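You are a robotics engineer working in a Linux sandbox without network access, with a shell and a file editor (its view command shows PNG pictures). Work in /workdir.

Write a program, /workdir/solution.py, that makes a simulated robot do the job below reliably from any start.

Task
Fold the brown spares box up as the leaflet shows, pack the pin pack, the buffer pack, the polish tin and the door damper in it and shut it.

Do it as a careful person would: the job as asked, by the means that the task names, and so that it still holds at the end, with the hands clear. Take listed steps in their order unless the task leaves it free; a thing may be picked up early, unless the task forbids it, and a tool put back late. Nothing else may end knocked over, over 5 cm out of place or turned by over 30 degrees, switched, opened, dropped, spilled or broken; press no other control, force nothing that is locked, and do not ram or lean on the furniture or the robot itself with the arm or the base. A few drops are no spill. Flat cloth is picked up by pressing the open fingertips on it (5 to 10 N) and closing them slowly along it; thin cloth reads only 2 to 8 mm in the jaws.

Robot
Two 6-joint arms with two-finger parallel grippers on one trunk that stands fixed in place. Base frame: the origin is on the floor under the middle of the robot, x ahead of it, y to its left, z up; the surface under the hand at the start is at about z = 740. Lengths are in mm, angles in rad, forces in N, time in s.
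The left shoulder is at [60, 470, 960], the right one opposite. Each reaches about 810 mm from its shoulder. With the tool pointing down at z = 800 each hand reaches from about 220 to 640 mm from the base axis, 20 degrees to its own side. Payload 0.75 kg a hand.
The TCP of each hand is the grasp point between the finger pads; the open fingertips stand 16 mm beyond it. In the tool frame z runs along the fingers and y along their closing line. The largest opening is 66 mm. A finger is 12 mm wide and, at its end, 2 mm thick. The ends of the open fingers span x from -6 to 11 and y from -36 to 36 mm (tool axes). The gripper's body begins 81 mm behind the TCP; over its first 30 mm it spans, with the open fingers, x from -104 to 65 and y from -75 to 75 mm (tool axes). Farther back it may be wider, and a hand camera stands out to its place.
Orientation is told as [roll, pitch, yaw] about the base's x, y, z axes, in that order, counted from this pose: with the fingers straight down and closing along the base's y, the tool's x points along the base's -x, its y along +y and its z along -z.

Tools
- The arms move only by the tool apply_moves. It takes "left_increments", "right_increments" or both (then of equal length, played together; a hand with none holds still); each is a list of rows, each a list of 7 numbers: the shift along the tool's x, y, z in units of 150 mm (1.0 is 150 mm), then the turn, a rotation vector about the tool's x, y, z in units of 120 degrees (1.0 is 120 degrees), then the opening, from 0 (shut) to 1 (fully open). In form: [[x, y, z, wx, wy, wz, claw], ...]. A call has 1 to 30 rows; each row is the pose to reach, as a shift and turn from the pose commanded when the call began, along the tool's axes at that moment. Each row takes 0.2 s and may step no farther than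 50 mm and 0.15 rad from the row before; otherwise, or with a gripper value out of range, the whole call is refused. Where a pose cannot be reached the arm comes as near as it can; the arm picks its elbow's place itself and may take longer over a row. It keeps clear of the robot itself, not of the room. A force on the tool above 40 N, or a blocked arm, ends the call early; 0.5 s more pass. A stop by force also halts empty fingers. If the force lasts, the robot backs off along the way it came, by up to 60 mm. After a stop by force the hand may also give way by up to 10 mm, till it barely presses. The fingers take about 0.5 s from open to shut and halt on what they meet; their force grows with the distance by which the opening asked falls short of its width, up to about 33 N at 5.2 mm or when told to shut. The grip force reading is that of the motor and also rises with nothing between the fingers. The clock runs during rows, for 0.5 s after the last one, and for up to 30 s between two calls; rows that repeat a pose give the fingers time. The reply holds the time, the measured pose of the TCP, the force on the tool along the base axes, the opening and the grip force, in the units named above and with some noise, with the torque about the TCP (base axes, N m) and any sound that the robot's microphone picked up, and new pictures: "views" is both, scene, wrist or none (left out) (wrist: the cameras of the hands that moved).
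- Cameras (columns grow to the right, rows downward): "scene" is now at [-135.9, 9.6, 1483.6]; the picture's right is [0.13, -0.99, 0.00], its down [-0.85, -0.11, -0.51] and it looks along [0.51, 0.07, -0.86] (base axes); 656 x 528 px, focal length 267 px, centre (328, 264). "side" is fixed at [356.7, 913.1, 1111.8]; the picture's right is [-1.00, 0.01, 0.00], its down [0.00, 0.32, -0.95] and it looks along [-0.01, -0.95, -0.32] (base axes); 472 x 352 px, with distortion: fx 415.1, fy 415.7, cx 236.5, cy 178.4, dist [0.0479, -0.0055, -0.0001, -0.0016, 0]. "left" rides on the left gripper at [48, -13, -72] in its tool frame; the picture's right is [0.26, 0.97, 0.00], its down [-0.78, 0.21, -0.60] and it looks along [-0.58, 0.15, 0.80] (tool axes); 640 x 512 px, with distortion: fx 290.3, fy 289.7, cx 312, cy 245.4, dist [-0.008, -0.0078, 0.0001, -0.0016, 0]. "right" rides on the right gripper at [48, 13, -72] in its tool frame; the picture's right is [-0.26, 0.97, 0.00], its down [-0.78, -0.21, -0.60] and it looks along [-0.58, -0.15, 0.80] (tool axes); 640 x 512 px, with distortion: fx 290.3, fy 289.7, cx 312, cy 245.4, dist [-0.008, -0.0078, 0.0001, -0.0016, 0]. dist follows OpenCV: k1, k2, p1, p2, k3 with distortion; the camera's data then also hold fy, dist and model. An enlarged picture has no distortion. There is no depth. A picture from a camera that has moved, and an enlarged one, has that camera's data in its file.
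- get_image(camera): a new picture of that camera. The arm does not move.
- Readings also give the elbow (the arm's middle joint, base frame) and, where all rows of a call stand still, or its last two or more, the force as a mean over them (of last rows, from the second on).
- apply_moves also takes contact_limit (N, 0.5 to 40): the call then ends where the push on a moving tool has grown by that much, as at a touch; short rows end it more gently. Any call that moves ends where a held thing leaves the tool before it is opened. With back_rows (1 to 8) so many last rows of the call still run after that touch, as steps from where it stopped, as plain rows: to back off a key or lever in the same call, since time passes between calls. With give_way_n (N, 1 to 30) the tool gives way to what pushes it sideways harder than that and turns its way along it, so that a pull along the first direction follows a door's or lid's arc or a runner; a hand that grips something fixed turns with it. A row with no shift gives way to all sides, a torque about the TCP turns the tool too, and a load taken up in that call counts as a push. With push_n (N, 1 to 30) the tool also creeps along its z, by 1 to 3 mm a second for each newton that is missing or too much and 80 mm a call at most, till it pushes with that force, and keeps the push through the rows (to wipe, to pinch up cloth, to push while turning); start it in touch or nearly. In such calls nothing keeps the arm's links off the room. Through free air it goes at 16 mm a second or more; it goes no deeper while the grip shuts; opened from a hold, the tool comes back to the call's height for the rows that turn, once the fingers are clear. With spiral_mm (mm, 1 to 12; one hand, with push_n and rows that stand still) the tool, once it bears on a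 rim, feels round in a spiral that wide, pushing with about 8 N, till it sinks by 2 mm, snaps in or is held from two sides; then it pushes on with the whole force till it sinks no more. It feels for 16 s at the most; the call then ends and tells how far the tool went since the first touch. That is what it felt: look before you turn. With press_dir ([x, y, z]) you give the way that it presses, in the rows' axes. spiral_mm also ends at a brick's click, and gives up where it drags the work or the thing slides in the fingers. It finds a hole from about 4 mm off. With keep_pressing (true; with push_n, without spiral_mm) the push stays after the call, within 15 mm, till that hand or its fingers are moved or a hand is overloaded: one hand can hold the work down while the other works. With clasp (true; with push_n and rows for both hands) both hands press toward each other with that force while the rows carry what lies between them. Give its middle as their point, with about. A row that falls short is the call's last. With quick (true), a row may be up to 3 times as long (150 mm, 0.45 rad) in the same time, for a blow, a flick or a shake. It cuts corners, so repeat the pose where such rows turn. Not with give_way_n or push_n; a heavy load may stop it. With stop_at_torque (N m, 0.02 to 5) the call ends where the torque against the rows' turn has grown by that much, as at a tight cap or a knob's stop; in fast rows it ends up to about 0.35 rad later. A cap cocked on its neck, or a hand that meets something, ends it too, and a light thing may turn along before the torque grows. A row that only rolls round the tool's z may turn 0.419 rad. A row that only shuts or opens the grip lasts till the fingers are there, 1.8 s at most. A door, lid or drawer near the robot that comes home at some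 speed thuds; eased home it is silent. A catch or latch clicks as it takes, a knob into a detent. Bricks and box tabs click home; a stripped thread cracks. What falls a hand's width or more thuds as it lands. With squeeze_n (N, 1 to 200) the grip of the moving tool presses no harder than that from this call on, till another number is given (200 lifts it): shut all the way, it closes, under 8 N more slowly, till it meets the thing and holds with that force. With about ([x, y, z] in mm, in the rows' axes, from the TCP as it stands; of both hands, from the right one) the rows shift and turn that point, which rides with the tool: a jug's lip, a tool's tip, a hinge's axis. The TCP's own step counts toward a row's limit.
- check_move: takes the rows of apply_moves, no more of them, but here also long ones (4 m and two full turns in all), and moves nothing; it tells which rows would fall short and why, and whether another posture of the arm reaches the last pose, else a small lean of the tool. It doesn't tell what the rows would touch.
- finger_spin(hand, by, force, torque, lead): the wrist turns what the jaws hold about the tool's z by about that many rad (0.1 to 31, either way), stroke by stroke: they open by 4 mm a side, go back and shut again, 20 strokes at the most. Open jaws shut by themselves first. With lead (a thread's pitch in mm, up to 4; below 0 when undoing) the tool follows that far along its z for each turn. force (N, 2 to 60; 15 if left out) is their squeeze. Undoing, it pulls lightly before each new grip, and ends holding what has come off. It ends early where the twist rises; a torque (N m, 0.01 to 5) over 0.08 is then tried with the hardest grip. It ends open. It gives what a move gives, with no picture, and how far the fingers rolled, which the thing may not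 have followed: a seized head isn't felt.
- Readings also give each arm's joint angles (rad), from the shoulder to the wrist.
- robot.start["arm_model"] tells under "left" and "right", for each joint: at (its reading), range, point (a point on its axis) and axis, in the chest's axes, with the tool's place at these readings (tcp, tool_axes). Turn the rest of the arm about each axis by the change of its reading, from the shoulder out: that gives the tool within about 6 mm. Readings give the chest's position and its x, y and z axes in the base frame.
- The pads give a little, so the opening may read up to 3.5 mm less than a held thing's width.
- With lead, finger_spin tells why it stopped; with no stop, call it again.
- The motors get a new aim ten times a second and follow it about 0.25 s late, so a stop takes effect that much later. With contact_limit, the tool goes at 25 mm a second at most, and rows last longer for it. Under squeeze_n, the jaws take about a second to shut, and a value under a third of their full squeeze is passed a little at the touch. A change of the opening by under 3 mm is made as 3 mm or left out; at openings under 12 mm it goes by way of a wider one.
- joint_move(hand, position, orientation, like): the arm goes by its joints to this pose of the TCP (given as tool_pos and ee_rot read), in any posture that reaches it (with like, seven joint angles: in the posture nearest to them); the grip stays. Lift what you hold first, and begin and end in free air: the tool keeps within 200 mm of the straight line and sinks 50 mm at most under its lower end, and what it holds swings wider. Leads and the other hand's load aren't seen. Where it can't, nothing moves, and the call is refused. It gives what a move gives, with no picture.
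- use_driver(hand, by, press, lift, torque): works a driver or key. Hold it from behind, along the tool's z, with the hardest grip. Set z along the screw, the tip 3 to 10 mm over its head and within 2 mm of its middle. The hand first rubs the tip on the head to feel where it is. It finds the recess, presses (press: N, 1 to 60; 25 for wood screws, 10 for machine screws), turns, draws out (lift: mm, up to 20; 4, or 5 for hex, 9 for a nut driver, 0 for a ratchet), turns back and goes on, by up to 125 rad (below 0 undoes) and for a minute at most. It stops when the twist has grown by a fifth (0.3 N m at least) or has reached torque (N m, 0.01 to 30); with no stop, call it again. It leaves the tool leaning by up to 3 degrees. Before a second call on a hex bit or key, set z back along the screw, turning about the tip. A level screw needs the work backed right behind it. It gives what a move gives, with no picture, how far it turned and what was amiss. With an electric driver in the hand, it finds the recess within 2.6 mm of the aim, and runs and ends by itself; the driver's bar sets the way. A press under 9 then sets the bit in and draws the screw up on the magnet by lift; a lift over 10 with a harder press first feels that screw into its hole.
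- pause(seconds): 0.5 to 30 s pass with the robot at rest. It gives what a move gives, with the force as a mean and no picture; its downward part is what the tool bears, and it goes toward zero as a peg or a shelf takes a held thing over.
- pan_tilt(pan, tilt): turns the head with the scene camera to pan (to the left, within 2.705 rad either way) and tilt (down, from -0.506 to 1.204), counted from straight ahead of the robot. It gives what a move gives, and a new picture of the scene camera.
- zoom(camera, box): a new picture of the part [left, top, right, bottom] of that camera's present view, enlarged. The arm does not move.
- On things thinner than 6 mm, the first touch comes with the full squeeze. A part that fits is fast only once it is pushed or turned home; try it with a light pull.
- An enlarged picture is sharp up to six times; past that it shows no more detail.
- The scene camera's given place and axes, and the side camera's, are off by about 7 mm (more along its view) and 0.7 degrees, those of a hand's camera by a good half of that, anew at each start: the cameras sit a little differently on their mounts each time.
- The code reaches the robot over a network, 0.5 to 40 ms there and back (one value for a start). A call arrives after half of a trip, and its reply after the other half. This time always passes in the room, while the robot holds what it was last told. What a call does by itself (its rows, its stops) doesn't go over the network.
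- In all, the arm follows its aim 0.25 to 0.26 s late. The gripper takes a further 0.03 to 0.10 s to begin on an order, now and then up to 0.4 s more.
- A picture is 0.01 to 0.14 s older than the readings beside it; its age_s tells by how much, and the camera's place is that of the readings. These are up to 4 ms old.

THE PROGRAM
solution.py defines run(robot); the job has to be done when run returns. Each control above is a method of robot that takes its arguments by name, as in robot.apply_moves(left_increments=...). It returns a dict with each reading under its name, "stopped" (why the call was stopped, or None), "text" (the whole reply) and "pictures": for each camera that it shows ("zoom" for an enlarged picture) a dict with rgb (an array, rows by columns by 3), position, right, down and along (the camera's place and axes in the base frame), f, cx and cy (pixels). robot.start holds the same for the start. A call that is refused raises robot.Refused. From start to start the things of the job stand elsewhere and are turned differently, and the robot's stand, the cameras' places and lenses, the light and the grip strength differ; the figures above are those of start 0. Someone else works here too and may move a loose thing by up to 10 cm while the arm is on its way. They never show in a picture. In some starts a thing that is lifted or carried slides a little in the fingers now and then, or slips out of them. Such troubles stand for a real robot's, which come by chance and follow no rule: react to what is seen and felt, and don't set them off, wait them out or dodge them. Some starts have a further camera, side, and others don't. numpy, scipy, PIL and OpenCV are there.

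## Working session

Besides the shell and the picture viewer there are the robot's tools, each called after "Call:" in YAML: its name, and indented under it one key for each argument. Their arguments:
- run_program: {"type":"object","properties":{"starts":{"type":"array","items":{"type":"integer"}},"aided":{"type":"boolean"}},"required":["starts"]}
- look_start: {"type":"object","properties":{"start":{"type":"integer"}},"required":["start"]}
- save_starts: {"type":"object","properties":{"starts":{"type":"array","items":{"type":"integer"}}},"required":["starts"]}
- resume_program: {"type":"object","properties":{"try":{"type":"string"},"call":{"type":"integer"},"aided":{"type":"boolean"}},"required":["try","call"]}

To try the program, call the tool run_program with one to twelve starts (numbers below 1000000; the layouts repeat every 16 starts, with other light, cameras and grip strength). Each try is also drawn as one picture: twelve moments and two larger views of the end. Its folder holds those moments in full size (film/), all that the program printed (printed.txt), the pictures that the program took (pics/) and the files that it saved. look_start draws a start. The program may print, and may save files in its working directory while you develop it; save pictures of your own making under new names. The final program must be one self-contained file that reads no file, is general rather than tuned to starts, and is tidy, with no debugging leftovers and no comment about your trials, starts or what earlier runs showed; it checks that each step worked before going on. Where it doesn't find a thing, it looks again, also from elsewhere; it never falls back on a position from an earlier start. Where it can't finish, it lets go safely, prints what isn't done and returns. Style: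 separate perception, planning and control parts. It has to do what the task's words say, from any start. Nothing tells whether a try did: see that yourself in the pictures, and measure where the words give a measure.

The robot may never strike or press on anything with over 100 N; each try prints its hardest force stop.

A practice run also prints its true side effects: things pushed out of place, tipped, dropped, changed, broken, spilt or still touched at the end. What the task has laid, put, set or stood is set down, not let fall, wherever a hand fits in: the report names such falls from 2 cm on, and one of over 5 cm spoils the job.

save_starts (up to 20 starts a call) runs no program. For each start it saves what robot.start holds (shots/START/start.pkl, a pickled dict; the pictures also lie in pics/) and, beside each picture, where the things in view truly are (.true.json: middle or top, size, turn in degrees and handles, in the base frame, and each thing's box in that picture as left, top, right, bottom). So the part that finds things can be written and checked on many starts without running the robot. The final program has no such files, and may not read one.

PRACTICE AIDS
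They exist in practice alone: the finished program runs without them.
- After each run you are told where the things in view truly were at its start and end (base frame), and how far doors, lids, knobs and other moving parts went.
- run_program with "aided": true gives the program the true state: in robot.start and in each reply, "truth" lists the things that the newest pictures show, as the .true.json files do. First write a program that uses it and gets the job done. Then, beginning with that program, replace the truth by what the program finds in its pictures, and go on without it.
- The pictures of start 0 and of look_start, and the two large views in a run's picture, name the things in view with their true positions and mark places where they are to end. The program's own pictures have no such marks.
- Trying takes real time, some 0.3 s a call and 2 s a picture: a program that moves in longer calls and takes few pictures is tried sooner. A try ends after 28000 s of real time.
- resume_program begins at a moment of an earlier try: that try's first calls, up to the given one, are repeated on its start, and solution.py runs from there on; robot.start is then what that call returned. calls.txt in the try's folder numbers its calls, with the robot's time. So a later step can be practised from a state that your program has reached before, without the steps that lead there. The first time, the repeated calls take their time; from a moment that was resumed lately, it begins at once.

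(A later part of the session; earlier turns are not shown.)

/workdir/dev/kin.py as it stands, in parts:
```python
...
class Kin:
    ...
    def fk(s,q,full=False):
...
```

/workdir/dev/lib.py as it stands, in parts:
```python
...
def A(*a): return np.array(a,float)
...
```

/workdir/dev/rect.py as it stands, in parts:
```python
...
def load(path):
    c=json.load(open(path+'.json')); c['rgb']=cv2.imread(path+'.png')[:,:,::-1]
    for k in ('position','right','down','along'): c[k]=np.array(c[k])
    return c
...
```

```bash
cd /workdir; cat dev/ops.py dev/model.py dev/lib.py; cat solution.py
```

```text
from ctl import *
SH={'left':A(60,470,960),'right':A(60,-470,960)}
TIP=A(2,0,16)
def dirv(n,th): t=np.radians(th); return n*np.cos(t)+Z*np.sin(t)
def reach(h,tip,R,off=TIP): return np.linalg.norm(tip-R@off-R@Z*200-SH[h])
class P(Ctl):
    def look(s,at=None,h=110):
        if not hasattr(s,'sc'): s.sc=s.upd(s.r.get_image(camera='scene'))['pictures']['scene']
        if at is None: at=s.c if hasattr(s,'c') else A(*s.truth['brown spares box']['centre'])
        zoomat(s,'scene',s.sc,at,h); b=s.truth['brown spares box']
        s.c=A(*b['centre'][:2],740); s.B=rot(Z,b['yaw']); s.U,s.V=s.B[:,0],s.B[:,1]; return s.angles()
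    def W(s,u,v,z=0): return s.c+s.B@A(u,v,z)
    def loc(s,p): return s.B.T@(p-s.c)
    def seed(s,h,p,R):
        a=s.a[h]; sg=1 if h=='left' else -1; d=p-SH[h]; az=np.arctan2(d[1],d[0]); best=None
        q0=A(a.K.q0[0],0.33,1.72,0,0.89,0)
        for j5 in (0,2,-2):
            for j0 in (0.7,):
                q,e=a.K.ik(p,R,A(j0,0.33,1.72,0,0.89,j5)); q[5]=(q[5]+np.pi)%(2*np.pi)-np.pi
                cost=e+abs(q[3])+10*(q[2]<0)
                if best is None or cost<best[0]: best=(cost,q)
        return best[1]
    def go(s,h,p,R): s.jm(h,p,R,s.seed(h,p,R))
    def holdpose(s,h,pt,tmin=25,d=None):
        d=pt-SH[h] if d is None else d
        for t in range(tmin,48):
            z=tilted(d,t); R=frame(z,np.cross(Z,d))
            if reach(h,pt,R)<580: break
        return R
    def hold(s,h,pt,F=25,**k):
        R=s.holdpose(h,pt,**k); p=pt-R@TIP
        s.go(h,p+Z*110,R); s.move(**{h:[(p+Z*14,None,0)]}); s.settle(h,tol=2); s.move(**{h:[(p+Z*1,)]},step=4); s.press(h,-Z*F)
    def up(s,h,d=110):
        a=s.a[h]; p,R=a.pose(); a.goal=(p,R); s.move(**{h:[(p+Z*d,)]})
    def crease(s,h,name,Hh,n,L,ysign,lat=0,final=True,dbg=True):
        a=s.a[h]; t=np.cross(Z,n); t=t*np.sign(t@(Hh-SH[h])); Hh=Hh+Z*1.3
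        y=n*np.sign(n@ysign); so=np.sign(y@n)
        tip=lambda w: A(2,so*w/2,16)
        ori=lambda lean,lat: frame(-Z-n*np.tan(np.radians(lean))+t*np.tan(np.radians(lat)),y)
        while reach(h,Hh+n*(L+6),ori(6,lat),tip(66))>588: lat+=1
        R=ori(6,lat); print('lat',lat)
        at=lambda d,z,w=66,R=R: (Hh+n*d+Z*(z-1.3)-R@tip(w),R,w)
        arc=lambda r,th,w,R=R: (Hh+r*dirv(n,th)-R@tip(w),R,w)
        def ang(tag):
            if not dbg: return
            g=s.look(Hh,30).get(name); p=a.pt(tip(a.w))-Hh
            print(tag,g,'d,z,t',A(p@n,p[2]+1.3,p@t),a.F,s.c[:2],s.truth['brown spares box']['yaw']); return g
        s.go(h,at(L+5,110)[0],R); s.move(**{h:[at(L+5,12)]}); s.settle(h); s.move(**{h:[at(L+5,0)]},step=4)
        s.press(h,-Z*5,tip=tip(66),n=3); ang('down'); z0=a.pt(tip(66))[2]-740
        s.press(h,-n*10-Z*5,tip=tip(66),n=5); ang('in'); L1=(a.pt(tip(66))-Hh)@n
        a.goal=at(L1-5,z0)[:2]
        for th,o in ((0,10),(5,16),(10,18),(20,22),(32,22)):
            x=np.radians(th); s.move(**{h:[at((L1-o)*np.cos(x)-3*np.sin(x),z0+L*np.sin(x)-o*np.sin(x)*.4)]},step=5); g=ang(th)
            if dbg and th>8 and g<2: return
        s.move(**{h:[at(L-8,30),at(L+8,18),at(L+14,10,40)]},step=6); ang('off')
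        s.move(**{h:[at(L+10,5,40)]},step=6); s.settle(h,tol=2,n=2)
        s.move(**{h:[at(L-5,5,40),arc(L-10,15,40),arc(L-13,40,40),arc(L-14,70,40),arc(L-13,100,40)]},step=7); ang('100')
        s.move(**{h:[arc(L-13,130,40),arc(L-13,155,40),arc(L-13,168,40)]},step=7); s.press(h,-Z*8,tip=tip(40),n=2); ang('flat')
        s.upd(s.r.pause(seconds=6))
        a.goal=(a.pose()[0],R)
        s.move(**{h:[arc(L-13,150,40),arc(L-13,120,40),arc(L-13,90,40)]},step=6); ang('back')
        if final:
            s.move(**{h:[(Hh+Z*(L-10)-R@TIP,R,40)]},step=6); s.settle(h); s.move(**{h:[(None,None,7)]},hold=2); s.move(**{h:[(None,None,30)]},hold=1)
        s.up(h); ang('end')
    def raw(s,h,rows,**k):
        r=s.upd(s.r.apply_moves(**{h+'_increments':[[*map(float,np.array(p)/150),*map(float,np.array(w)/120),float(c/66)] for p,w,c in rows]},**k))
        s.a[h].claw=rows[-1][2]
        if r['stopped']: print('STOPPED',r['stopped'])
        return r
    def pinchroll(s,h,name,Hh,n,L,ysign,lean=3.3,sq=(6,13),F=22,steps=(3,7,10,10,10)):
        a=s.a[h]; t=np.cross(Z,n); y=n*np.sign(n@ysign); so=np.sign(y@n)
        tip=lambda w: A(2,so*w/2,16); R=frame(-Z-n*np.tan(np.radians(lean)),y)
        at=lambda d,z: (Hh+n*d+Z*z-R@tip(66),R,66)
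        def ang(tag):
            g=s.look(Hh,30).get(name); p=a.pt(tip(a.w))-Hh; q=a.pt(tip(-a.w))-Hh
            print(tag,g,'out',A(p@n,p[2],p@t),'in',A(q@n,q[2]),a.F,'M %.2f'%(a.M@t),a.w,a.g,s.c[:2],s.truth['brown spares box']['yaw']); return g
        s.go(h,at(L+4,110)[0],R); s.move(**{h:[at(L+4,12)]}); s.settle(h); s.move(**{h:[at(L+4,0)]},step=4)
        O=A(0,0,0)
        s.raw(h,[(O,O,66)]*10,push_n=F); ang('down')
        s.raw(h,[(O,O,0)]*6,squeeze_n=sq[0]); ang('shut')
        for i,d in enumerate(steps):
            Rc=a.pose()[1]; w=Rc.T@np.cross(n,Z); m=max(4,int(d))
            s.raw(h,[(O,w*d*(j+1)/m,0) for j in range(m)],push_n=F,press_dir=[float(v) for v in Rc.T@-Z],about=[float(v) for v in tip(-a.w)],squeeze_n=sq[0 if i==0 else 1]); g=ang(d)
            if a.w<35: break
        Rc=a.pose()[1]
        s.raw(h,[(O,O,66)]*3+[(Rc.T@(Z*d+n*.2*d),O,66) for d in (15,30,50,80,110)],squeeze_n=200); ang('up')
        s.go(h,at(L+4,130)[0],R)
import numpy as np, cv2
from kin import axrot, rv
from scipy.spatial.transform import Rotation as Rot
T=2.7
def mirror(pts): return [(-u,v) for u,v in pts]
def flip(pts): return [(u,-v) for u,v in pts]
EAR=[(99.6,78.6),(145.6,78.6),(145.6,118.3),(135.6,137.3),(99.6,137.3)]
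SIDE=[(96.5,-78.6),(147.4,-78.6),(147.4,78.6),(96.5,78.6)]
WING=[(92.3,138.8),(99.8,140.4),(108.7,146),(117.8,155.8),(126.7,169.2),(135,186.2),(135,263),(92.3,279)]
def sym(pts): return pts+mirror(pts)[::-1]
PANELS={ # name: parent, hinge point, outward dir, polygon
 'base':(None,None,None,sym([(96.5,-81.5),(96.5,81.6)])),
 'right side':('base',(96.5,0),(1,0),SIDE),
 'left side':('base',(-96.5,0),(-1,0),mirror(SIDE)),
 'right back ear':('right side',(0,78.2),(0,1),EAR),
 'left back ear':('left side',(0,78.2),(0,1),mirror(EAR)),
 'right front ear':('right side',(0,-78.2),(0,-1),flip(EAR)),
 'left front ear':('left side',(0,-78.2),(0,-1),flip(mirror(EAR))),
 'front wall':('base',(0,-81.5),(0,-1),sym([(97.5,-132.6),(97.5,-81.5)])),
 'wall top':('front wall',(0,-132.6),(0,-1),sym([(93.5,-139.2),(93.5,-132.6)])),
 'inner wall':('wall top',(0,-139.2),(0,-1),sym([(35.5,-188.5),(37.5,-191.5),(68.5,-191.5),(70.5,-188.5),(90.5,-188.5),(93.5,-139.2)])),
 'back wall':('base',(0,81.6),(0,1),sym([(96.3,81.6),(96.3,132.6)])),
 'lid':('back wall',(0,132.6),(0,1),sym([(92.3,132.6),(92.3,285.4)])),
 'right lid wing':('lid',(92.3,0),(1,0),WING),
 'left lid wing':('lid',(-92.3,0),(-1,0),mirror(WING)),
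 'lid flap':('lid',(0,285.4),(0,1),sym([(87.5,285.4),(76,328)])),
}
SLOT=[(35,-77.5),(71,-77.5),(71,-73),(35,-73)]
def flat_mask(s=4):
    m=np.zeros((int(560*s),int(320*s)),np.uint8)
    f=lambda P:np.round(((np.array(P)+[160,210])*s-0.5)*16).astype(np.int32)
    for n,(_,_,_,P) in PANELS.items(): cv2.fillPoly(m,[f(P)],255,shift=4)
    for P in (SLOT,mirror(SLOT)): cv2.fillPoly(m,[f(P)],0,shift=4)
    return m
def flat_samples(step=4):
    m=flat_mask(); out=[]
    polys=[(n,P,1) for n,(_,_,_,P) in PANELS.items()]+[('slotr',SLOT,-1),('slotl',mirror(SLOT),-1)]
    for n,P,sg in polys:
        P=np.array(P,float); area=np.sum(P[:,0]*np.roll(P[:,1],-1)-P[:,1]*np.roll(P[:,0],-1))
        for k,(a,b) in enumerate(zip(P,np.roll(P,-1,0))):
            L=np.linalg.norm(b-a); t=(b-a)/L; nn=np.array([t[1],-t[0]])*np.sign(area)*sg
            if L<6: continue
            for d in np.linspace(2.5,L-2.5,max(1,int(L/step))):
                p=a+t*d
                free=0
                for o in (1,2,3,4,6,9,14,20,30,45):
                    q=((p+nn*o+[160,210])*4).astype(int)
                    if 0<=q[0]<m.shape[1] and 0<=q[1]<m.shape[0] and m[q[1],q[0]]: break
                    free=o
                if free>=1: out.append((*p,*nn,free,n,k))
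    return np.array([o[:5] for o in out],float),[o[5:] for o in out]
def project(cam,Pc):
    x=Pc[...,0]/Pc[...,2];y=Pc[...,1]/Pc[...,2]
    d=cam.get('dist')
    if d is not None:
        r2=np.minimum(x*x+y*y,3); k=1+d[0]*r2+d[1]*r2*r2
        x,y=x*k+2*d[2]*x*y+d[3]*(r2+2*x*x), y*k+d[2]*(r2+2*y*y)+2*d[3]*x*y
    return np.stack([cam['cx']+cam['f']*x,cam['cy']+cam.get('fy',cam['f'])*y],-1)
def campose(cam): return Rot.from_matrix(np.array([cam['right'],cam['down'],cam['along']]).T).as_matrix(),np.array(cam['position'])
def sample(img,q):
    q=(q-0.5).astype(np.float32)
    return cv2.remap(img,q[...,0],q[...,1],cv2.INTER_LINEAR,borderMode=cv2.BORDER_CONSTANT,borderValue=np.nan)
def feature(cam):
    im=cv2.GaussianBlur(cam['rgb'].astype(np.float32),(0,0),0.7)
    f=im[...,0]-im[...,2]
    dark=(im.max(2)<60).astype(np.uint8)
    dark=cv2.dilate(cv2.morphologyEx(dark,cv2.MORPH_OPEN,np.ones((11,11),np.uint8)),np.ones((9,9),np.uint8))
    f[dark>0]=np.nan
    return f
S,SN=flat_samples()
def fit_flat(cam,R,t,ranges=(40,30,20,12,8,5,4,3,3)):
    """R,t: box frame -> camera frame"""
    f=feature(cam); P=np.c_[S[:,:2],np.full(len(S),T)]; N=np.c_[S[:,2:4],np.zeros(len(S))]
    for rg in ranges:
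        Pc=P@R.T+t; q=project(cam,Pc); tn=project(cam,(P+np.c_[-N[:,1],N[:,0],N[:,2]])@R.T+t)-q; nn=project(cam,(P+N)@R.T+t)-q
        n=np.c_[tn[:,1],-tn[:,0]]/np.linalg.norm(tn,axis=1)[:,None]; sc=np.sum(n*nn,1); n*=np.sign(sc)[:,None]
        o=np.arange(-rg-2,rg+2.01,0.5); prof=sample(f,q[:,None]+n[:,None]*o[None,:,None])
        g=np.nan_to_num(prof[:,:-4]-prof[:,4:]); oo=o[2:-2]
        k=np.argmax(g[:,1:-1]*(1-0.3*np.abs(oo[1:-1])/rg),1)+1; i=np.arange(len(k)); a,b,c=g[i,k-1],g[i,k],g[i,k+1]
        d=oo[k]+0.25*np.clip((a-c)/np.minimum(a-2*b+c,-1e-3),-2,2)
        ok=(b>14)&(Pc[:,2]>30)&(S[:,4]*np.abs(sc)>(rg if rg>8 else 4))&(a>0)&(c>0)
        tgt=np.sum(q*n,1)+d
        for it in range(4):
            Pc=P@R.T+t; q=project(cam,Pc); r=tgt-np.sum(q*n,1)
            Jp=np.stack([np.sum((project(cam,Pc+e*0.01)-q)*n,1)*100 for e in np.eye(3)],1)
            c0=np.array([0,0,100.]); J=np.c_[Jp,np.cross(Pc-c0,Jp)]
            w=ok/(1+(r/(rg/4))**2)**(1 if it==0 else 2)
            H=J.T@(J*w[:,None]); x=np.linalg.solve(H+np.diag([1,1,1,1e4,1e4,1e4])*rg*0.02,J.T@(w*r))
            Q=Rot.from_rotvec(x[3:]).as_matrix(); R=Q@R; t=Q@(t-c0)+c0+x[:3]
    good=ok&(np.abs(r)<1.5)
    return R,t,dict(r=r/np.abs(sc),good=good,ok=ok,q=q,H=H,rms=np.sqrt(np.mean(r[good]**2)),sc=sc)
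import numpy as np, json, time, pickle
from scipy.spatial.transform import Rotation as Rot
np.set_printoptions(precision=1,suppress=True,linewidth=200)
R0=np.diag([-1.,1,-1])
def rpy2R(r): return Rot.from_euler('xyz',r).as_matrix()@R0
def R2rpy(R): return Rot.from_matrix(R@R0).as_euler('xyz')
def rot(axis,deg):
    a=np.array(axis,float); return Rot.from_rotvec(a/np.linalg.norm(a)*np.radians(deg)).as_matrix()
def rv(R): return Rot.from_matrix(R).as_rotvec()
X,Y,Z=np.eye(3)
def A(*a): return np.array(a,float)
class Bot:
    def __init__(s,robot):
        s.r=robot; s.last=robot.start; s.cmd={}; s.claw={}
        for h in ('left','right'):
            s.cmd[h]=s.pose(h); s.claw[h]=min(1,s.last[h+'_width']/66)
        s.truth={}; s.upd(robot.start)
    def upd(s,r):
        s.last=r
        for t in r.get('truth') or []: s.truth[t['name'].replace('brown spares box ','')]=t
        return r
    def pose(s,h): return np.array(s.last[h+'_tool_pos']),rpy2R(s.last[h+'_ee_rot'])
    def force(s,h): return np.array(s.last[h+'_wrist_force'])
    def jm(s,h,p,R,**k):
        r=s.upd(s.r.joint_move(hand=h,position=[float(v) for v in p],orientation=[float(v) for v in R2rpy(R)],**k)); s.cmd[h]=(np.array(p,float),R); return r
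    def rows(s,h,wps,step,astep):
        p,R=s.cmd[h]; c=s.claw[h]; out=[]
        for w in wps:
            p1=p if w[0] is None else np.array(w[0],float); R1=R if len(w)<2 or w[1] is None else w[1]; c1=c if len(w)<3 or w[2] is None else w[2]
            d=rv(R.T@R1); n=max(1,int(np.ceil(max(np.linalg.norm(p1-p)/step,np.linalg.norm(d)/astep))))
            for i in range(1,n+1): out.append((p+(p1-p)*i/n,R@Rot.from_rotvec(d*i/n).as_matrix(),c+(c1-c)*i/n))
            p,R,c=p1,R1,c1
        return out
    def move(s,step=30,astep=0.12,hold=0,left=None,right=None,**k):
        P={h:s.rows(h,w,step,astep) for h,w in (('left',left),('right',right)) if w}
        n=max(len(v) for v in P.values())+hold
        for v in P.values(): v+= [v[-1]]*(n-len(v))
        for i in range(0,n,30):
            a={}
            for h,v in P.items():
                p,R=s.cmd[h]
                a[h+'_increments']=[[*map(float,R.T@(q-p)/150),*map(float,rv(R.T@Q)/np.radians(120)),float(np.clip(c,0,1))] for q,Q,c in v[i:i+30]]
            kk=dict(k)
            if i+30<n: kk.pop('views',None)
            r=s.upd(s.r.apply_moves(**a,**kk))
            for h,v in P.items():
                q,Q,c=v[min(n,i+30)-1]; s.cmd[h]=(q,Q); s.claw[h]=c
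            if r['stopped']:
                print('STOPPED',r['stopped'])
                for h in P: s.cmd[h]=s.pose(h)
                break
        return r
    def show(s,h,tag=''):
        p,R=s.pose(h); q,Q=s.cmd[h]
        print(f"{tag} t={s.last['time']} {h} pos {p} err {p-q} rot err {np.degrees(rv(R@Q.T))} F {s.force(h)} w {s.last[h+'_width']} g {s.last[h+'_grip_force']}")
    def boxframe(s):
        b=s.truth['brown spares box']; c=np.array(b['centre']); c[2]=740
        return c,rot(Z,b['yaw'])
    def angles(s,r=None):
        r=r or s.last
        return {t['name'].replace('brown spares box ',''):t['now'] for t in r.get('truth') or [] if 'now' in t}
def proj(p,Xw):
    d=np.array(Xw)-p['position']; z=d@p['along']
    return p['cx']+p['f']*(d@p['right'])/z, p['cy']+p.get('fy',p['f'])*(d@p['down'])/z
def zoomat(b,cam,p,Xw,h):
    u,v=proj(p,Xw); H,W=p['rgb'].shape[:2]; w=h*W/H
    u=np.clip(u,w,W-w); v=np.clip(v,h,H-h)
    return b.upd(b.r.zoom(camera=cam,box=[int(u-w),int(v-h),int(u+w),int(v+h)]))
def settle(b,goals,n=3,tol=1.5,**k):
    """goals {hand:(p,R)}; correct the command by the error of the reading"""
    for i in range(n):
        w={}
        for h,(p,R) in goals.items():
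            q,Q=b.pose(h); e=p-q
            if np.linalg.norm(e)>tol: w[h]=[(b.cmd[h][0]+e,b.cmd[h][1])]
        if not w: break
        b.move(**w,**k)
def look(b,cam='side'):
    r=b.upd(b.r.get_image(camera=cam)); return b.angles(r)
import sys; sys.path.insert(0,'/workdir/dev')
from ops import *
def run(robot):
    b=P(robot,CAL11); b.look()
    b.pinchroll('right','left side',b.W(-96.5,30),-b.U,51,X)
    b.pinchroll('right','left lid wing',b.W(-92.3,225),-b.U,42.7,X)
    b.pinchroll('right','lid flap',b.W(0,285.4),b.V,42.6,Y)
```

View /workdir/start0/pics/000_scene.png

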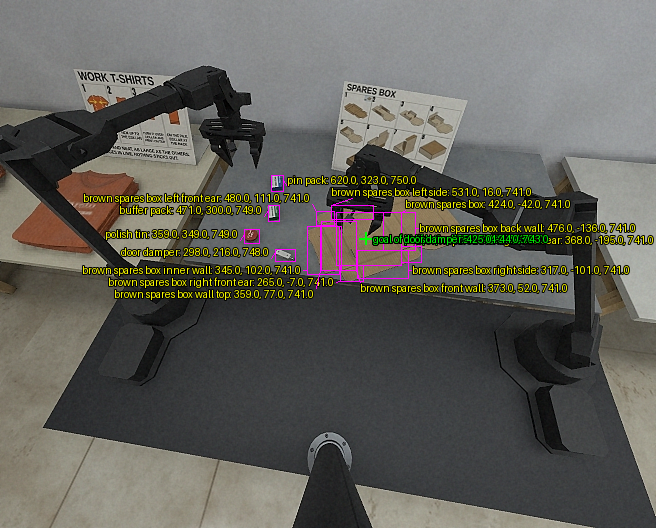

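View /workdir/start0/pics/000_right.png

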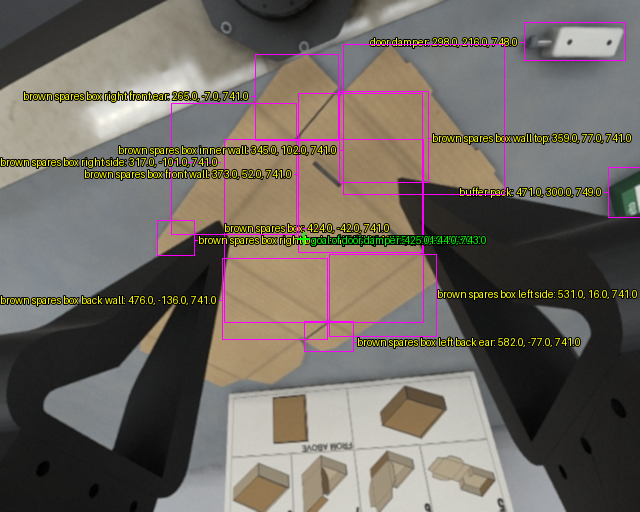

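```bash
cd /workdir; cat runs/021_start11/printed.txt; ls runs/021_start11 runs/021_start11/film; cat runs/016_start11/printed.txt | head -60
```

```text
down 0.0 out [54.6 -2.3  0.7] in [-8.9  1.3] [-14.4 -15.9  24.9] M -0.42 63.6 0.2 [340. -59.] 179.0
shut 0.2 out [52.3 -2.3  5.3] in [-3.   0.2] [-1.6 -4.9 22.9] M 0.87 55.4 7.0 [343. -57.] 179.0
3 3.1 out [53.1  0.6  5.5] in [-2.3  0.6] [-2.  -4.5 24.3] M 0.95 55.4 6.8 [343. -57.] 179.0
7 11.0 out [52.4  7.3  6. ] in [-2.2  0.4] [-3.  -4.4 23.3] M 1.02 55.0 12.0 [343. -57.] 179.0
10 0.1 out [30.9  8.  10. ] in [6.9 0.6] [-5.1 -4.1 15.2] M 0.23 25.1 0.5 [352. -52.] 179.0
up 0.1 out [67.1 81.   1.7] in [ 3.7 64.2] [ 0.2 -0.3 -2.8] M -0.11 65.6 0.2 [338. -55.] 179.0
down 0.0 out [46.9 -2.6 -1.1] in [-17.    0.6] [-7.9 -4.6 19.5] M -0.72 64.0 0.1 [338. -55.] 179.0
shut 0.0 out [45.  -2.5 -0.8] in [-14.7   0.5] [-3.7 -2.4 16.9] M 0.45 59.8 6.5 [339. -56.] 180.0
3 3.5 out [44.7 -0.3 -0.5] in [-15.1   0.1] [-4.4 -3.9 27.4] M 1.19 59.8 6.6 [339. -56.] 180.0
7 0.1 out [34.3  6.3  2.1] in [-5.7  1.3] [-4.4  1.  12.1] M 0.37 40.3 2.1 [344. -55.] -180.0
10 0.2 out [14.2  0.7  4.3] in [14.2  0.7] [-3.5  0.4 10.2] M 0.07 0.0 26.1 [359. -54.] -178.0
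up 0.2 out [61.7 94.3 -0.8] in [-2.1 77.5] [-0.1 -0.2 -3.2] M -0.09 66.0 0.1 [344. -52.] 178.0
STOPPED stopped in row 4 (right hand): the force on the tool passed its limit at 43 N (the readings are from after the stop); the commanded pose is now the measured one
down 0.1 out [44.5 -1.5  0.6] in [-21.4   2.6] [-0.6  1.5  6.4] M -0.28 66.0 0.0 [344. -52.] 178.0
shut -0.0 out [13.   1.3 -1.2] in [13.   1.3] [ 0.4  0.1 -1.4] M 0.01 0.0 25.7 [345. -22.] 178.0
STOPPED stopped in row 4 (right hand): the force on the tool passed its limit at 40 N (the readings are from after the stop); the commanded pose is now the measured one
3 -0.0 out [10.9  1.6  2.2] in [10.9  1.6] [1.9 0.  0. ] M -0.03 0.0 0.5 [345. -22.] 178.0
up -0.0 out [ 68.4 100.7  -4.1] in [  2.4 102.2] [-0.2  0.9 -3.8] M 0.07 66.0 0.1 [345. -23.] 178.0
runs/021_start11:
calls.txt
film
film.png
pics
printed.txt
solution.py

runs/021_start11/film:
00_29s.png
01_29s.png
02_29s.png
03_45s.png
04_51s.png
05_58s.png
06_63s.png
07_72s.png
08_79s.png
09_92s.png
10_99s.png
11_104s.png
 0.0 0.0 d,z [45.3 -2.8] [1.  0.9 6.6] [465.0, -208.0]
in -0.0 0.0 d,z [42.2 -2.1] [15.4  4.2  6.8] [465.0, -208.0]
0 6.6 0.0 d,z [41.7  2.7] [13.8  4.1 -3.8] [464.0, -208.0]
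5 11.6 0.0 d,z [39.8  6.4] [15.9  4.7 -4.2] [463.0, -210.0]
10 16.4 0.0 d,z [38.1  9.8] [18.   3.5 -3.7] [462.0, -211.0]
15 22.3 0.0 d,z [36.3 14. ] [16.   2.3 -2.5] [461.0, -212.0]
20 28.2 0.0 d,z [35.2 18.3] [15.7  2.1 -2.6] [460.0, -212.0]
30 36.1 0.0 d,z [32.  23.5] [14.7  1.4  0.4] [458.0, -212.0]
45 45.7 0.0 d,z [26.9 29.1] [13.2  0.8  1. ] [456.0, -212.0]
60 20.5 0.0 d,z [10.9 30.5] [ 4.3  2.5 -2.1] [461.0, -212.0]
push 20.5 0.0 d,z [-2.1 29.5] [ 3.8  2.8 -2.4] [461.0, -212.0]
  released 20.5 0.0 d,z [49.4 30.3] [-5.  -2.1  1.1] [461.0, -212.0]
hold 20 85.5 0.0 d,z [ 1.5 36.8] [ 4.3  1.  -2.8] [444.0, -211.0]
  released 49.5 0.0 d,z [49.2 31.1] [-4.8 -3.3  1.4] [455.0, -212.0]
(-20, 28) 112.8 0.0 d,z [-14.2  29.8] [ 9.1  2.  -2.4] [435.0, -211.0]
  released 55.9 0.0 d,z [48.8 31.8] [ 0.8 -0.1  2.1] [453.0, -211.0]
(-30, 18) 131.4 0.0 d,z [-22.   22.1] [ 9.7  3.1 -1.1] [429.0, -210.0]
  released 65.7 0.0 d,z [50.  30.9] [-0.7  0.2  2. ] [450.0, -211.0]
(-35, 8) 149.1 0.0 d,z [-25.9  15.3] [8.1 2.1 0.1] [425.0, -210.0]
  released 74.9 0.0 d,z [48.7 30.3] [0.4 1.  1. ] [447.0, -211.0]
later 74.9 0.0 d,z [47.7 24. ] [-0.1 -0.4  0.8] [447.0, -211.0]
```

```bash
cd /workdir; cat runs/020_start11/solution.py; cat runs/020_start11/printed.txt; cat dev/an2.py dev/an3.py; cat runs/007_start11/solution.py
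```

```text
import sys; sys.path.insert(0,'/workdir/dev')
from ops import *
def run(robot):
    b=P(robot,CAL11); b.look()
    b.go('right',A(400,-300,900),frame(-Z,X))
    b.hold('left',b.W(75,-15,2))
    b.crease('right','left side',b.W(-96.5,15),-b.U,51,X)
    b.up('left')
lat 0
down 0.0 d,z,t [54.7 -1.7  0.3] [4.7 4.5 9.8] [341. -61.] 179.0
in 0.0 d,z,t [50.5 -2.7  1.5] [ 3.3 -5.   2.1] [341. -61.] 179.0
0 2.3 d,z,t [47.9 -0.6 -2.9] [11.7  6.7 -3.4] [339. -63.] 178.0
5 6.0 d,z,t [45.9  3.  -6.4] [14.9  5.4 -2.9] [337. -64.] 177.0
10 9.8 d,z,t [43.9  7.2 -8.9] [14.9  4.1 -4.4] [336. -65.] 177.0
20 17.9 d,z,t [ 41.6  15.3 -12.2] [14.6  2.4 -4.4] [334. -66.] 176.0
32 3.8 d,z,t [21.6 19.5  2.4] [ 5.4  6.2 -2.3] [334. -66.] 176.0
off 3.8 d,z,t [62.4  7.5 -0.5] [-7.2 -6.9  1.2] [334. -66.] 176.0
100 3.8 d,z,t [-6.9 38.6  0.3] [ 4.9  5.5 -1. ] [335. -66.] 176.0
flat 3.8 d,z,t [-40.3   1.4  -1.8] [-2.6 -3.4  2.9] [335. -66.] 176.0
back 3.8 d,z,t [-0.6 38.9 -0.7] [-4.7 -4.1  1.2] [335. -66.] 176.0
end 3.8 d,z,t [ 15.7 153.4   2.5] [-0.9  0.8 -1.5] [335. -66.] 176.0
import sys; sys.path.insert(0,'/workdir/dev')
from lib import *
from kin import *
from model import *
import collections
from PIL import Image
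d=sys.argv[1]
start,log=pickle.load(open(d+'/log.pkl','rb'))
CEN={'back wall':(0,107.2),'front wall':(0,-107.2),'inner wall':(0,-164.4),'wall top':(0,-136),'left side':(-122,0),'right side':(122,0),'lid':(0,209),'lid flap':(0,306.5),'left back ear':(-122,107),'right back ear':(122,107),'left front ear':(-122,-107),'right front ear':(122,-107)}
def truepose(truths):
    D={}
    for t in truths:
        n=t['name'].replace('brown spares box ','')
        if n in CEN: D[n]=t['centre'][:2]
    a=np.array([CEN[n] for n in D]);b=np.array([D[n] for n in D]); ac=a-a.mean(0);bc=b-b.mean(0)
    yaw=np.arctan2(np.sum(ac[:,0]*bc[:,1]-ac[:,1]*bc[:,0]),np.sum(ac*bc)); B=rot(Z,np.degrees(yaw))
    return np.r_[b.mean(0)-B[:2,:2]@a.mean(0),740],B
c,B=truepose([t for _,_,r in log for t in r['truth']])
print(c,np.degrees(rv(B)))
res=collections.defaultdict(list); ims=[]; out=[]
for h,qc,r in log:
    cam=r['pictures'][h]; Rc,pc=campose(cam)
    R,t,I=fit_flat(cam,Rc.T@B,Rc.T@(c-pc))
    Rt=B@R.T; pt=c-Rt@t
    p,Q=np.array(r[h+'_tool_pos']),rpy2R(r[h+'_ee_rot'])
    dR=Rt@Rc.T; ptcp=pt+dR@(p-pc)
    if len(sys.argv)>2 and len(out)%2==0: print(h,I['good'].sum(),I['ok'].sum(),'%.2f'%I['rms'],'dtcp',ptcp-p,'tool',Q.T@(ptcp-p),'drot',np.degrees(rv(dR)),'tool',Q.T@np.degrees(rv(dR)))
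    out.append((h,np.array(r[h+'_joint angles'])[IDX],qc,p,Q,Rc,pc,Rt,pt,I['good'].sum(),I['ok'].sum(),I['rms']))
    if I['good'].sum()>0.85*I['ok'].sum():
        for i in np.where(I['ok']&(np.abs(I['r'])<2))[0]: res[SN[i]].append(I['r'][i])
    im=cam['rgb'].copy()
    for q,g in zip(I['q'][I['ok']],I['good'][I['ok']]): cv2.circle(im,(int(q[0]),int(q[1])),1,(0,255,0) if g else (255,0,0),-1)
    ims.append(im)
pickle.dump((start['arm_model'],out),open(d+'/cal.pkl','wb'))
if len(sys.argv)>2: print({f'{k[0]}{k[1]}':round(float(np.median(v)),1) for k,v in sorted(res.items())})
Image.fromarray(np.vstack([np.hstack(ims[0:3]),np.hstack(ims[22:25])])).resize((1440,768)).save('/tmp/m.png')
import sys; sys.path.insert(0,'/workdir/dev')
from lib import *
from kin import *
from scipy.optimize import least_squares
for d in sys.argv[1:]:
  m,out=pickle.load(open(d+'/cal.pkl','rb'))
  for h in ('left','right'):
    K=Kin({'arm_model':m},h); D=[o for o in out if o[0]==h and o[9]>0.85*o[10] and o[9]>90]
    def grav(q):
        p,R,J,P=K.fk(q,True); Ax=J[3:].T
        ms=[(1,(P[1]+P[2])/2,0.8),(2,(P[2]+P[3])/2,0.4),(3,(P[3]+P[4])/2,0.25),(4,P[5],0.1),(5,p+R@A(-15,0,-110),0.6)]
        return np.array([sum(Ax[j]@np.cross((c-P[j])/1000,[0,0,-9.81*w]) for k,c,w in ms if k>=j) for j in range(6)])
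    G=[grav(o[1]) for o in D]
    def res(x,mode):
        r=[]
        for (h_,q,qc,p,Q,Rc,pc,Rt,pt,*_),g in zip(D,G):
            dq=x[:6].copy()
            if mode>=1: dq+=x[12:18]*g
            if mode>=2: dq+=x[18:24]*np.tanh(g/0.03)
            if mode>=3: dq+=x[24:30]*np.sign(qc-q-A(0,-.022,-.003,0,0,0))
            p0,R0_=K.fk(q); p1,R1=K.fk(q+dq); dR=R1@R0_.T
            Rm=dR@Rc@Rot.from_rotvec(x[9:12]).as_matrix(); pm=p1+dR@(pc-p)+dR@(p-p0)+R1@x[6:9]
            tip=A(0,0,100)
            r.append(np.r_[pt+Rt@tip-pm-Rm@tip,150*rv(Rt@Rm.T)])
        return np.r_[np.ravel(r),x[:6]*10,x[6:9]*.1,x[9:12]*50,x[12:]*20]
    for mode in (0,1,2,3):
        s=least_squares(res,np.zeros(30),args=(mode,)); r=s.fun[:6*len(D)].reshape(-1,6)
        print(d[-7:],h,len(D),mode,'rms',r.std(0),'dq',1000*s.x[:6],'cam',s.x[6:9],1000*s.x[9:12],*( [1000*s.x[12+6*k:18+6*k] for k in range(mode)]))
import sys; sys.path.insert(0,'/workdir/dev')
from lib import *
from kin import *
def run(robot):
    b=Bot(robot); K={h:Kin(robot.start,h) for h in ('left','right')}
    c,B=b.boxframe(); rng=np.random.default_rng(1)
    log=[]
    b.jm('right',A(330,-400,1000),R0)
    for h,s in (('left',1),('right',-1)):
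        n=0
        while n<22:
            yaw=rng.uniform(-120,120)-50*s; tilt=rng.uniform(0,40); az=np.radians(rng.uniform(-100,100)-50*s)
            R=rot([np.sin(az),-np.cos(az),0],tilt)@rot(Z,yaw)@R0
            look=R@A(-0.3,-0.1*s*-1,0.9)
            tgt=c+B@A(rng.uniform(-80,80),rng.uniform(-120,120),0)
            cam=tgt-look/np.linalg.norm(look)*rng.uniform(200,330)
            p=cam-R@A(48,-13*s,-72)
            q,e=K[h].ik(p,R,[0.7,0.33,1.72,0,0.89,0])
            if e>0.1 or p[2]<830 or p[0]>480 or p[0]<250 or np.any(q<K[h].lim[:,0]+.1) or np.any(q>K[h].lim[:,1]-.1) or abs(q[4])<0.25 or abs(q[3])>1.4: continue
            try: b.jm(h,p,R,like=[*q[:2],0,*q[2:]])
            except robot.Refused as ex: print(ex); continue
            r=b.move(**{h:[(None,)]},views='wrist')
            log.append((h,q,r)); n+=1
        b.jm(h,A(330,400*s,1000),R0)
    pickle.dump((robot.start,log),open('log.pkl','wb'))
```

View /workdir/runs/020_start11/film.png

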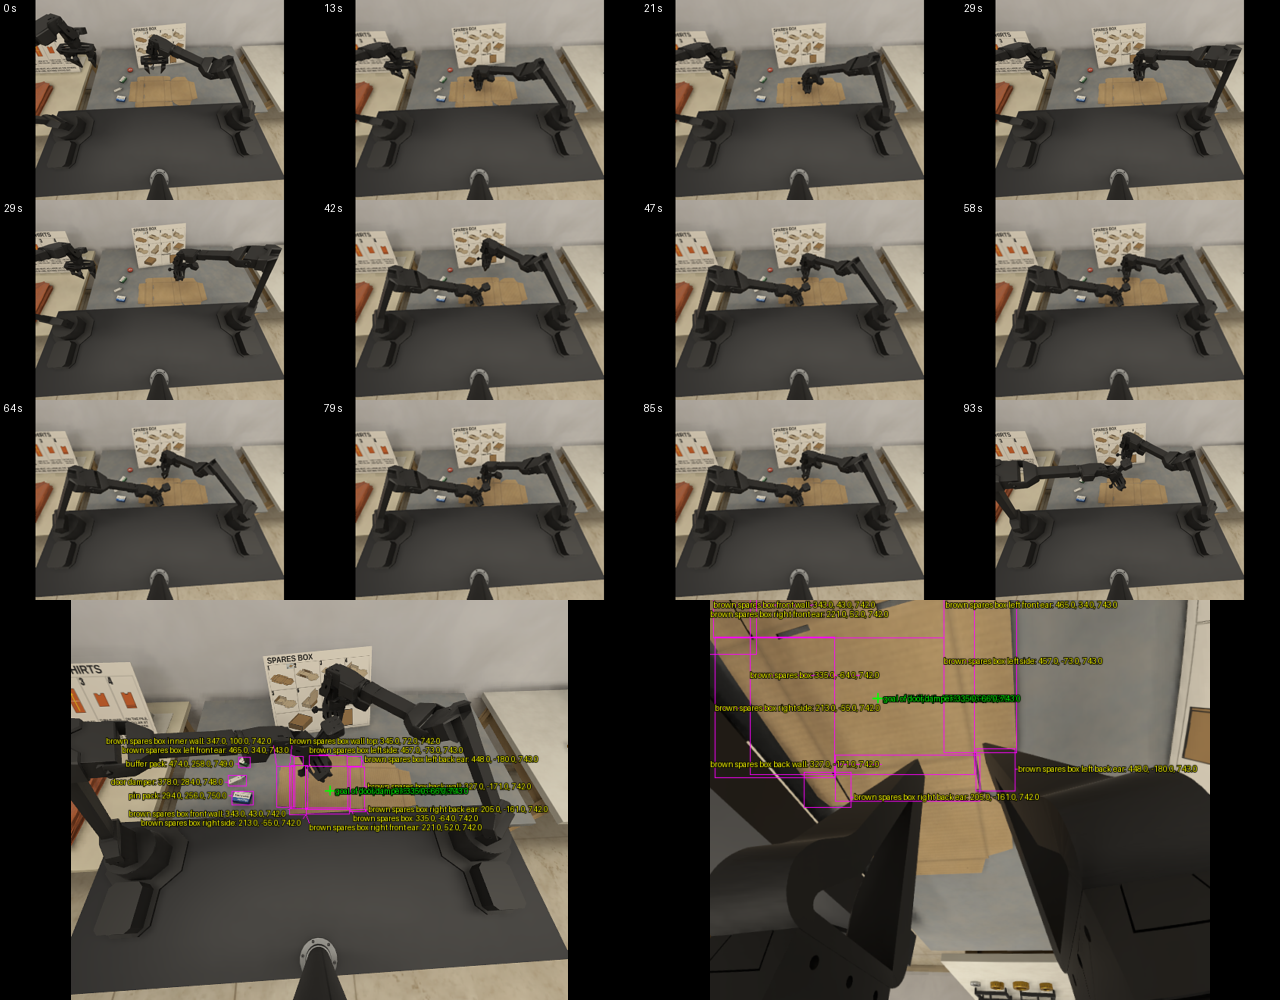

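```bash
cd /workdir; ls runs/*/*.pkl; cat dev/an4.py dev/an5.py; cat runs/009_start11/solution.py | head -40
```

```text
runs/006_start11/log.pkl
runs/007_start11/cal.pkl
runs/007_start11/log.pkl
runs/007_start4/cal.pkl
runs/007_start4/log.pkl
runs/008_start11/log.pkl
runs/009_start11/log.pkl
runs/009_start4/log.pkl
runs/016_start11/log.pkl
import sys; sys.path.insert(0,'/workdir/dev')
from ctl import *
def grav(K,q):
    p,R,J,P=K.fk(q,True); Ax=J[3:].T
    ms=[(1,(P[1]+P[2])/2,0.8),(2,(P[2]+P[3])/2,0.4),(3,(P[3]+P[4])/2,0.25),(4,P[5],0.1),(5,p+R@A(-15,0,-110),0.6)]
    return np.array([sum(Ax[j]@np.cross((c-P[j])/1000,[0,0,-9.81*w]) for k,c,w in ms if k>=j) for j in range(6)])
for d in sys.argv[1:]:
    m,log,n,n2=pickle.load(open(d+'/log.pkl','rb'))
    K={h:Kin({'arm_model':m},h) for h in ('left','right')}
    tq=lambda l:-K[l[0]].fk(l[2],True)[2].T@np.r_[l[4]/1000,l[5]]
    for h in K:
        L=[l for l in log[:n] if l[0]==h]
        for i in range(0,len(L),10):
            G=L[i:i+10]; e=np.array([l[3]-l[2] for l in G])*1000; t=np.array([tq(l) for l in G])
            print(h[0],'g',grav(K[h],G[0][2])[1:5],'lo',e[[1,2,7]].mean(0).round(),'hi',e[[4,5,9]].mean(0).round(),'tlo',t[[1,2,7]].mean(0)[:3],'thi',t[[4,5,9]].mean(0)[:3])
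    if d==sys.argv[1]:
      for j in range(6):
        G=log[n2+12*j:n2+12*j+12]
        print(j,'e',np.round([1000*(l[3]-l[2])[j] for l in G]).astype(int),'t',np.round([100*tq(l)[j] for l in G]).astype(int))
import sys; sys.path.insert(0,'/workdir/dev')
from ctl import *
np.set_printoptions(precision=2)
st=pickle.load(open('/workdir/shots/11/start.pkl','rb'))
log=pickle.load(open(sys.argv[1]+'/log.pkl','rb'))
for h in ('left','right'):
    K=Kin(st,h); E=[];T=[]
    for hh,q0,q,qc,F,M in log:
        if hh!=h: continue
        J=K.fk(q,True)[2]*A(1e-3,1e-3,1e-3,1,1,1)[:,None]
        E.append(qc-q); T.append(-J.T@np.r_[F,M])
    E=np.array(E);T=np.array(T); print(h,len(E))
    for j in range(6):
        p=np.polyfit(E[:,j],T[:,j],1); print(j,p,'res',np.std(T[:,j]-np.polyval(p,E[:,j])),'range e',1000*E[:,j].min(),1000*E[:,j].max(),'tau',T[:,j].min(),T[:,j].max())
    if 1:
        for e,t in list(zip(E,T))[:14]: print(np.round(1000*e),t)
import sys; sys.path.insert(0,'/workdir/dev')
from ctl import *
def run(robot):
    b=Ctl(robot)
    rng=np.random.default_rng(0)
    # free: several reaches
    for x,y,z in ((300,280,900),(380,160,860),(430,110,830),(500,140,820)):
        RL=rot(X,-15)@rot(Z,-45)@R0; RR=rot(X,15)@rot(Z,45)@R0
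        b.jm('left',A(x,y,z),RL); b.jm('right',A(x,-y,z),RR)
        q0={h:a.qc.copy() for h,a in b.a.items()}
        for d in (-1,-1.15,-1.3,0,0.15,0.3,-1,-1.15,0,0.15):
            b.send({h:[(q0[h]+d*A(.03,.09,.05,.05,.05,.05)+A(0,0,0,0,0,0),66)] for h in q0})
    n=len(b.log)
    b.jm('left',A(330,250,900),R0)
    R=rot(Z,10)@R0
    b.jm('right',A(400,-400,850),R)
    b.move(right=[(A(400,-400,775),R,0)]); b.move(right=[(A(400,-400,742),)],step=5)
    n2=len(b.log); q0=b.R.qc.copy()
    for j,amp in enumerate((0.02,0.04,0.025,0.08,0.05,0.1)):
        for d in (0.33,0.66,1,0.66,0.33,0,-0.33,-0.66,-1,-0.66,-0.33,0):
            b.send({'right':[(q0+np.eye(6)[j]*amp*d,0)]},hold=2)
    b.move(right=[(A(400,-400,850),)])
    pickle.dump((robot.start['arm_model'],b.log,n,n2),open('log.pkl','wb'))
```

```bash
cd /workdir; cat > dev/an6.py <<'E'
import sys; sys.path.insert(0,'/workdir/dev')
from ctl import *
np.set_printoptions(precision=2)
def grav(K,q):
    p,R,J,P=K.fk(q,True); Ax=J[3:].T
    ms=[(1,(P[1]+P[2])/2,0.8),(2,(P[2]+P[3])/2,0.4),(3,(P[3]+P[4])/2,0.25),(4,P[5],0.1),(5,p+R@A(-15,0,-110),0.6)]
    return np.array([sum(Ax[j]@np.cross((c-P[j])/1000,[0,0,-9.81*w]) for k,c,w in ms if k>=j) for j in range(6)])
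for d in ('runs/009_start11','runs/009_start4'):
    m,log,n,n2=pickle.load(open(d+'/log.pkl','rb'))
    for h in ('left','right'):
        K=Kin({'arm_model':m},h)
        L=[l for l in log if l[0]==h]
        E=np.array([l[3]-l[2] for l in L]); T=np.array([-K.fk(l[2],True)[2].T@np.r_[l[4]/1000,l[5]] for l in L]); G=np.array([grav(K,l[2]) for l in L])
        for j in range(6):
            M=np.c_[E[:,j],G[:,j],np.ones(len(E))]; x=np.linalg.lstsq(M,T[:,j],rcond=None)[0]
            print(d[-7:],h[0],j,'tau=kp e + a g + b',x,'res %.2f'%np.std(T[:,j]-M@x),'erange',(1000*E[:,j].min()).round(),(1000*E[:,j].max()).round(),'tau',T[:,j].min().round(2),T[:,j].max().round(2))
E
python3 dev/an6.py; python3 dev/an4.py runs/009_start11 runs/009_start4
```

```text
start11 l 0 tau=kp e + a g + b [29.23  0.    0.08] res 0.29 erange -9.0 6.0 tau -0.75 0.7
start11 l 1 tau=kp e + a g + b [39.91  0.13 -0.05] res 0.30 erange -62.0 8.0 tau -1.36 0.99
start11 l 2 tau=kp e + a g + b [20.36 -1.5   4.46] res 0.46 erange -24.0 14.0 tau -1.21 0.93
start11 l 3 tau=kp e + a g + b [ 2.21 -0.84 -0.09] res 0.09 erange -9.0 12.0 tau -0.17 0.2
start11 l 4 tau=kp e + a g + b [11.54 -0.76  0.24] res 0.17 erange -21.0 10.0 tau -0.3 0.73
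start11 l 5 tau=kp e + a g + b [ 0.38  4.96 -0.06] res 0.02 erange -18.0 8.0 tau -0.06 0.06
start11 r 0 tau=kp e + a g + b [-1.74  0.    0.01] res 0.22 erange -11.0 8.0 tau -0.59 0.69
start11 r 1 tau=kp e + a g + b [22.91  0.17 -0.84] res 0.57 erange -54.0 44.0 tau -1.49 3.98
start11 r 2 tau=kp e + a g + b [45.46 -0.03  0.45] res 0.57 erange -24.0 12.0 tau -1.53 1.6
start11 r 3 tau=kp e + a g + b [-0.03  0.25  0.01] res 0.07 erange -7.0 12.0 tau -0.2 0.22
start11 r 4 tau=kp e + a g + b [14.11 -0.33  0.15] res 0.27 erange -37.0 17.0 tau -0.68 0.67
start11 r 5 tau=kp e + a g + b [1.16 0.34 0.01] res 0.03 erange -23.0 14.0 tau -0.07 0.08
_start4 l 0 tau=kp e + a g + b [10.87  0.    0.  ] res 0.21 erange -8.0 6.0 tau -0.42 0.55
_start4 l 1 tau=kp e + a g + b [41.35  0.11  0.07] res 0.25 erange -55.0 9.0 tau -1.62 1.12
_start4 l 2 tau=kp e + a g + b [33.7  -1.84  5.53] res 0.43 erange -24.0 6.0 tau -1.19 0.93
_start4 l 3 tau=kp e + a g + b [1.99 1.55 0.18] res 0.07 erange -7.0 8.0 tau -0.2 0.15
_start4 l 4 tau=kp e + a g + b [17.62 -0.89  0.2 ] res 0.11 erange -12.0 11.0 tau -0.39 0.38
_start4 l 5 tau=kp e + a g + b [ 0.99  4.04 -0.05] res 0.03 erange -11.0 11.0 tau -0.06 0.06
_start4 r 0 tau=kp e + a g + b [28.42  0.   -0.07] res 0.23 erange -6.0 14.0 tau -0.52 0.83
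_start4 r 1 tau=kp e + a g + b [48.26  0.21 -0.64] res 0.73 erange -48.0 40.0 tau -2.05 5.79
_start4 r 2 tau=kp e + a g + b [73.09  0.44 -0.83] res 0.59 erange -21.0 12.0 tau -1.6 3.26
_start4 r 3 tau=kp e + a g + b [1.37 0.15 0.01] res 0.08 erange -12.0 10.0 tau -0.19 0.32
_start4 r 4 tau=kp e + a g + b [15.84  0.08 -0.05] res 0.33 erange -42.0 14.0 tau -1.38 0.55
_start4 r 5 tau=kp e + a g + b [ 2.84  2.1  -0.03] res 0.03 erange -11.0 17.0 tau -0.1 0.07
l g [ 3.1  2.9 -0.1  0.2] lo [ -2. -26.  -9.   4. -10.  -9.] hi [ 3. -3.  4.  3.  3.  1.] tlo [-0.  -1.  -0.9] thi [-0.1  0.6  0.7]
l g [ 5.5  2.9 -0.1  0.2] lo [ -4. -40. -12.   3.  -3.  -2.] hi [ 3. -4.  8.  7. -2.  2.] tlo [-0.2 -1.  -0.4] thi [0.3 0.6 0.4]
l g [ 6.6  3.  -0.1  0.2] lo [ -1. -41. -21.  -2.   1.  -0.] hi [ 1. -3. -4.  4.  6.  1.] tlo [-0.  -1.  -0.3] thi [0.4 0.6 0.4]
l g [ 7.3  3.1 -0.1  0.2] lo [ -4. -52.  -3.   1. -10.  -8.] hi [ 2. -7.  2.  4.  2.  4.] tlo [-0.2 -0.9 -0.1] thi [0.4 0.8 0.5]
r g [ 3.1  2.9 -0.1  0.2] lo [ -6. -33.  -8.   3.  -5. -10.] hi [-1.  3.  4.  6. -0. -4.] tlo [ 0.  -0.6 -0.2] thi [-0.1  0.5  0.6]
r g [ 5.5  2.9 -0.1  0.2] lo [ -2. -42. -13.   2.  -4.  -6.] hi [ 2. -4.  1.  2.  8.  4.] tlo [ 0.1 -0.6 -0. ] thi [-0.1  0.9  0.7]
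r g [ 6.6  3.  -0.1  0.2] lo [ -2. -44. -19.   1.  -4.  -5.] hi [ 1.  0. -5.  2.  6.  4.] tlo [ 0.  -1.  -0.4] thi [0.1 0.7 0.5]
r g [ 7.3  3.1 -0.1  0.2] lo [ -4. -53. -12.  -0.  -3.  -4.] hi [ 1. -6. -2.  5.  8.  4.] tlo [ 0.1 -0.9 -0.2] thi [-0.1  0.7  0.5]
0 e [ 0  3  1 -4 -2 -2 -7 -8 -6  1  2  2] t [  0  40 -23 -19  -3 -22 -22 -20 -29  13  22 -20]
1 e [ 18  30  44  30  17   4  -9 -12  -8   7  20  25] t [  18  170  398  145   99    0 -143  -45  -41  -32   18   67]
2 e [ -2  -4  -1  -9  -9  -9 -10 -10 -16  -7   1  -2] t [  58   29   59  -52 -153 -123  -65 -106 -117  -64   57   39]
3 e [ 2  2  7  2 -4  7  2 -4  2  6  5  4] t [  5  -4  -2  -4  -9  -3   3   1 -10   7  15  -8]
4 e [ -1  -2  -1 -18 -15  -3  -7 -14 -10  -2  -5   2] t [ -1  -2   7 -55 -20  24  10   9   3  22   7   7]
5 e [ -4 -16  -8 -19 -23 -17 -12 -19  -4 -14   7  -3] t [ 0 -2 -4 -2 -4  0  1  1  4 -1  1  0]
l g [ 3.1  2.9 -0.1  0.2] lo [ -2. -28. -15.  -2.  -6.   0.] hi [3. 1. 2. 2. 5. 4.] tlo [-0.  -0.9 -0.8] thi [0.  0.5 0.5]
l g [ 5.5  3.  -0.1  0.2] lo [ -4. -41. -13.   3.  -9.  -5.] hi [ 4. -1. -5. -0.  5.  6.] tlo [ 0.  -1.3 -0.7] thi [0.1 0.6 0.4]
l g [ 6.7  3.  -0.1  0.2] lo [ -4. -48. -12.   3. -10.  -9.] hi [ 3. -3. -4.  4.  5.  4.] tlo [ 0.1 -1.3 -0.9] thi [0.2 0.5 0.3]
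l g [ 7.3  3.1 -0.1  0.2] lo [ -3. -51. -10.  -1.  -5.  -4.] hi [ 2. -2. -4.  3.  7.  5.] tlo [-0.1 -1.2 -0.5] thi [0.1 0.9 0.6]
r g [ 3.1  2.9 -0.1  0.2] lo [ -3. -23. -15.  -0.  -7.  -3.] hi [5. 3. 2. 6. 1. 4.] tlo [-0.3 -0.8 -0.7] thi [-0.1  0.5  0.6]
r g [ 5.5  2.9 -0.1  0.2] lo [ -1. -38. -16.  -4.  -4.   2.] hi [ 4. -3. -5.  4.  8.  5.] tlo [-0.1 -0.9 -0.5] thi [0.1 0.6 0.5]
r g [ 6.7  3.  -0.1  0.2] lo [ -3. -48. -13.  -1.  -3.   2.] hi [ 3. -7.  3.  1.  2.  4.] tlo [-0.1 -1.2 -0.6] thi [0.1 0.9 0.9]
r g [ 7.2  3.1 -0.1  0.2] lo [ -2. -46. -13.  -1.  -9.  -3.] hi [ 2. -4. -2.  5.  6.  0.] tlo [-0.2 -1.2 -0.6] thi [0.5 0.6 0.5]
```

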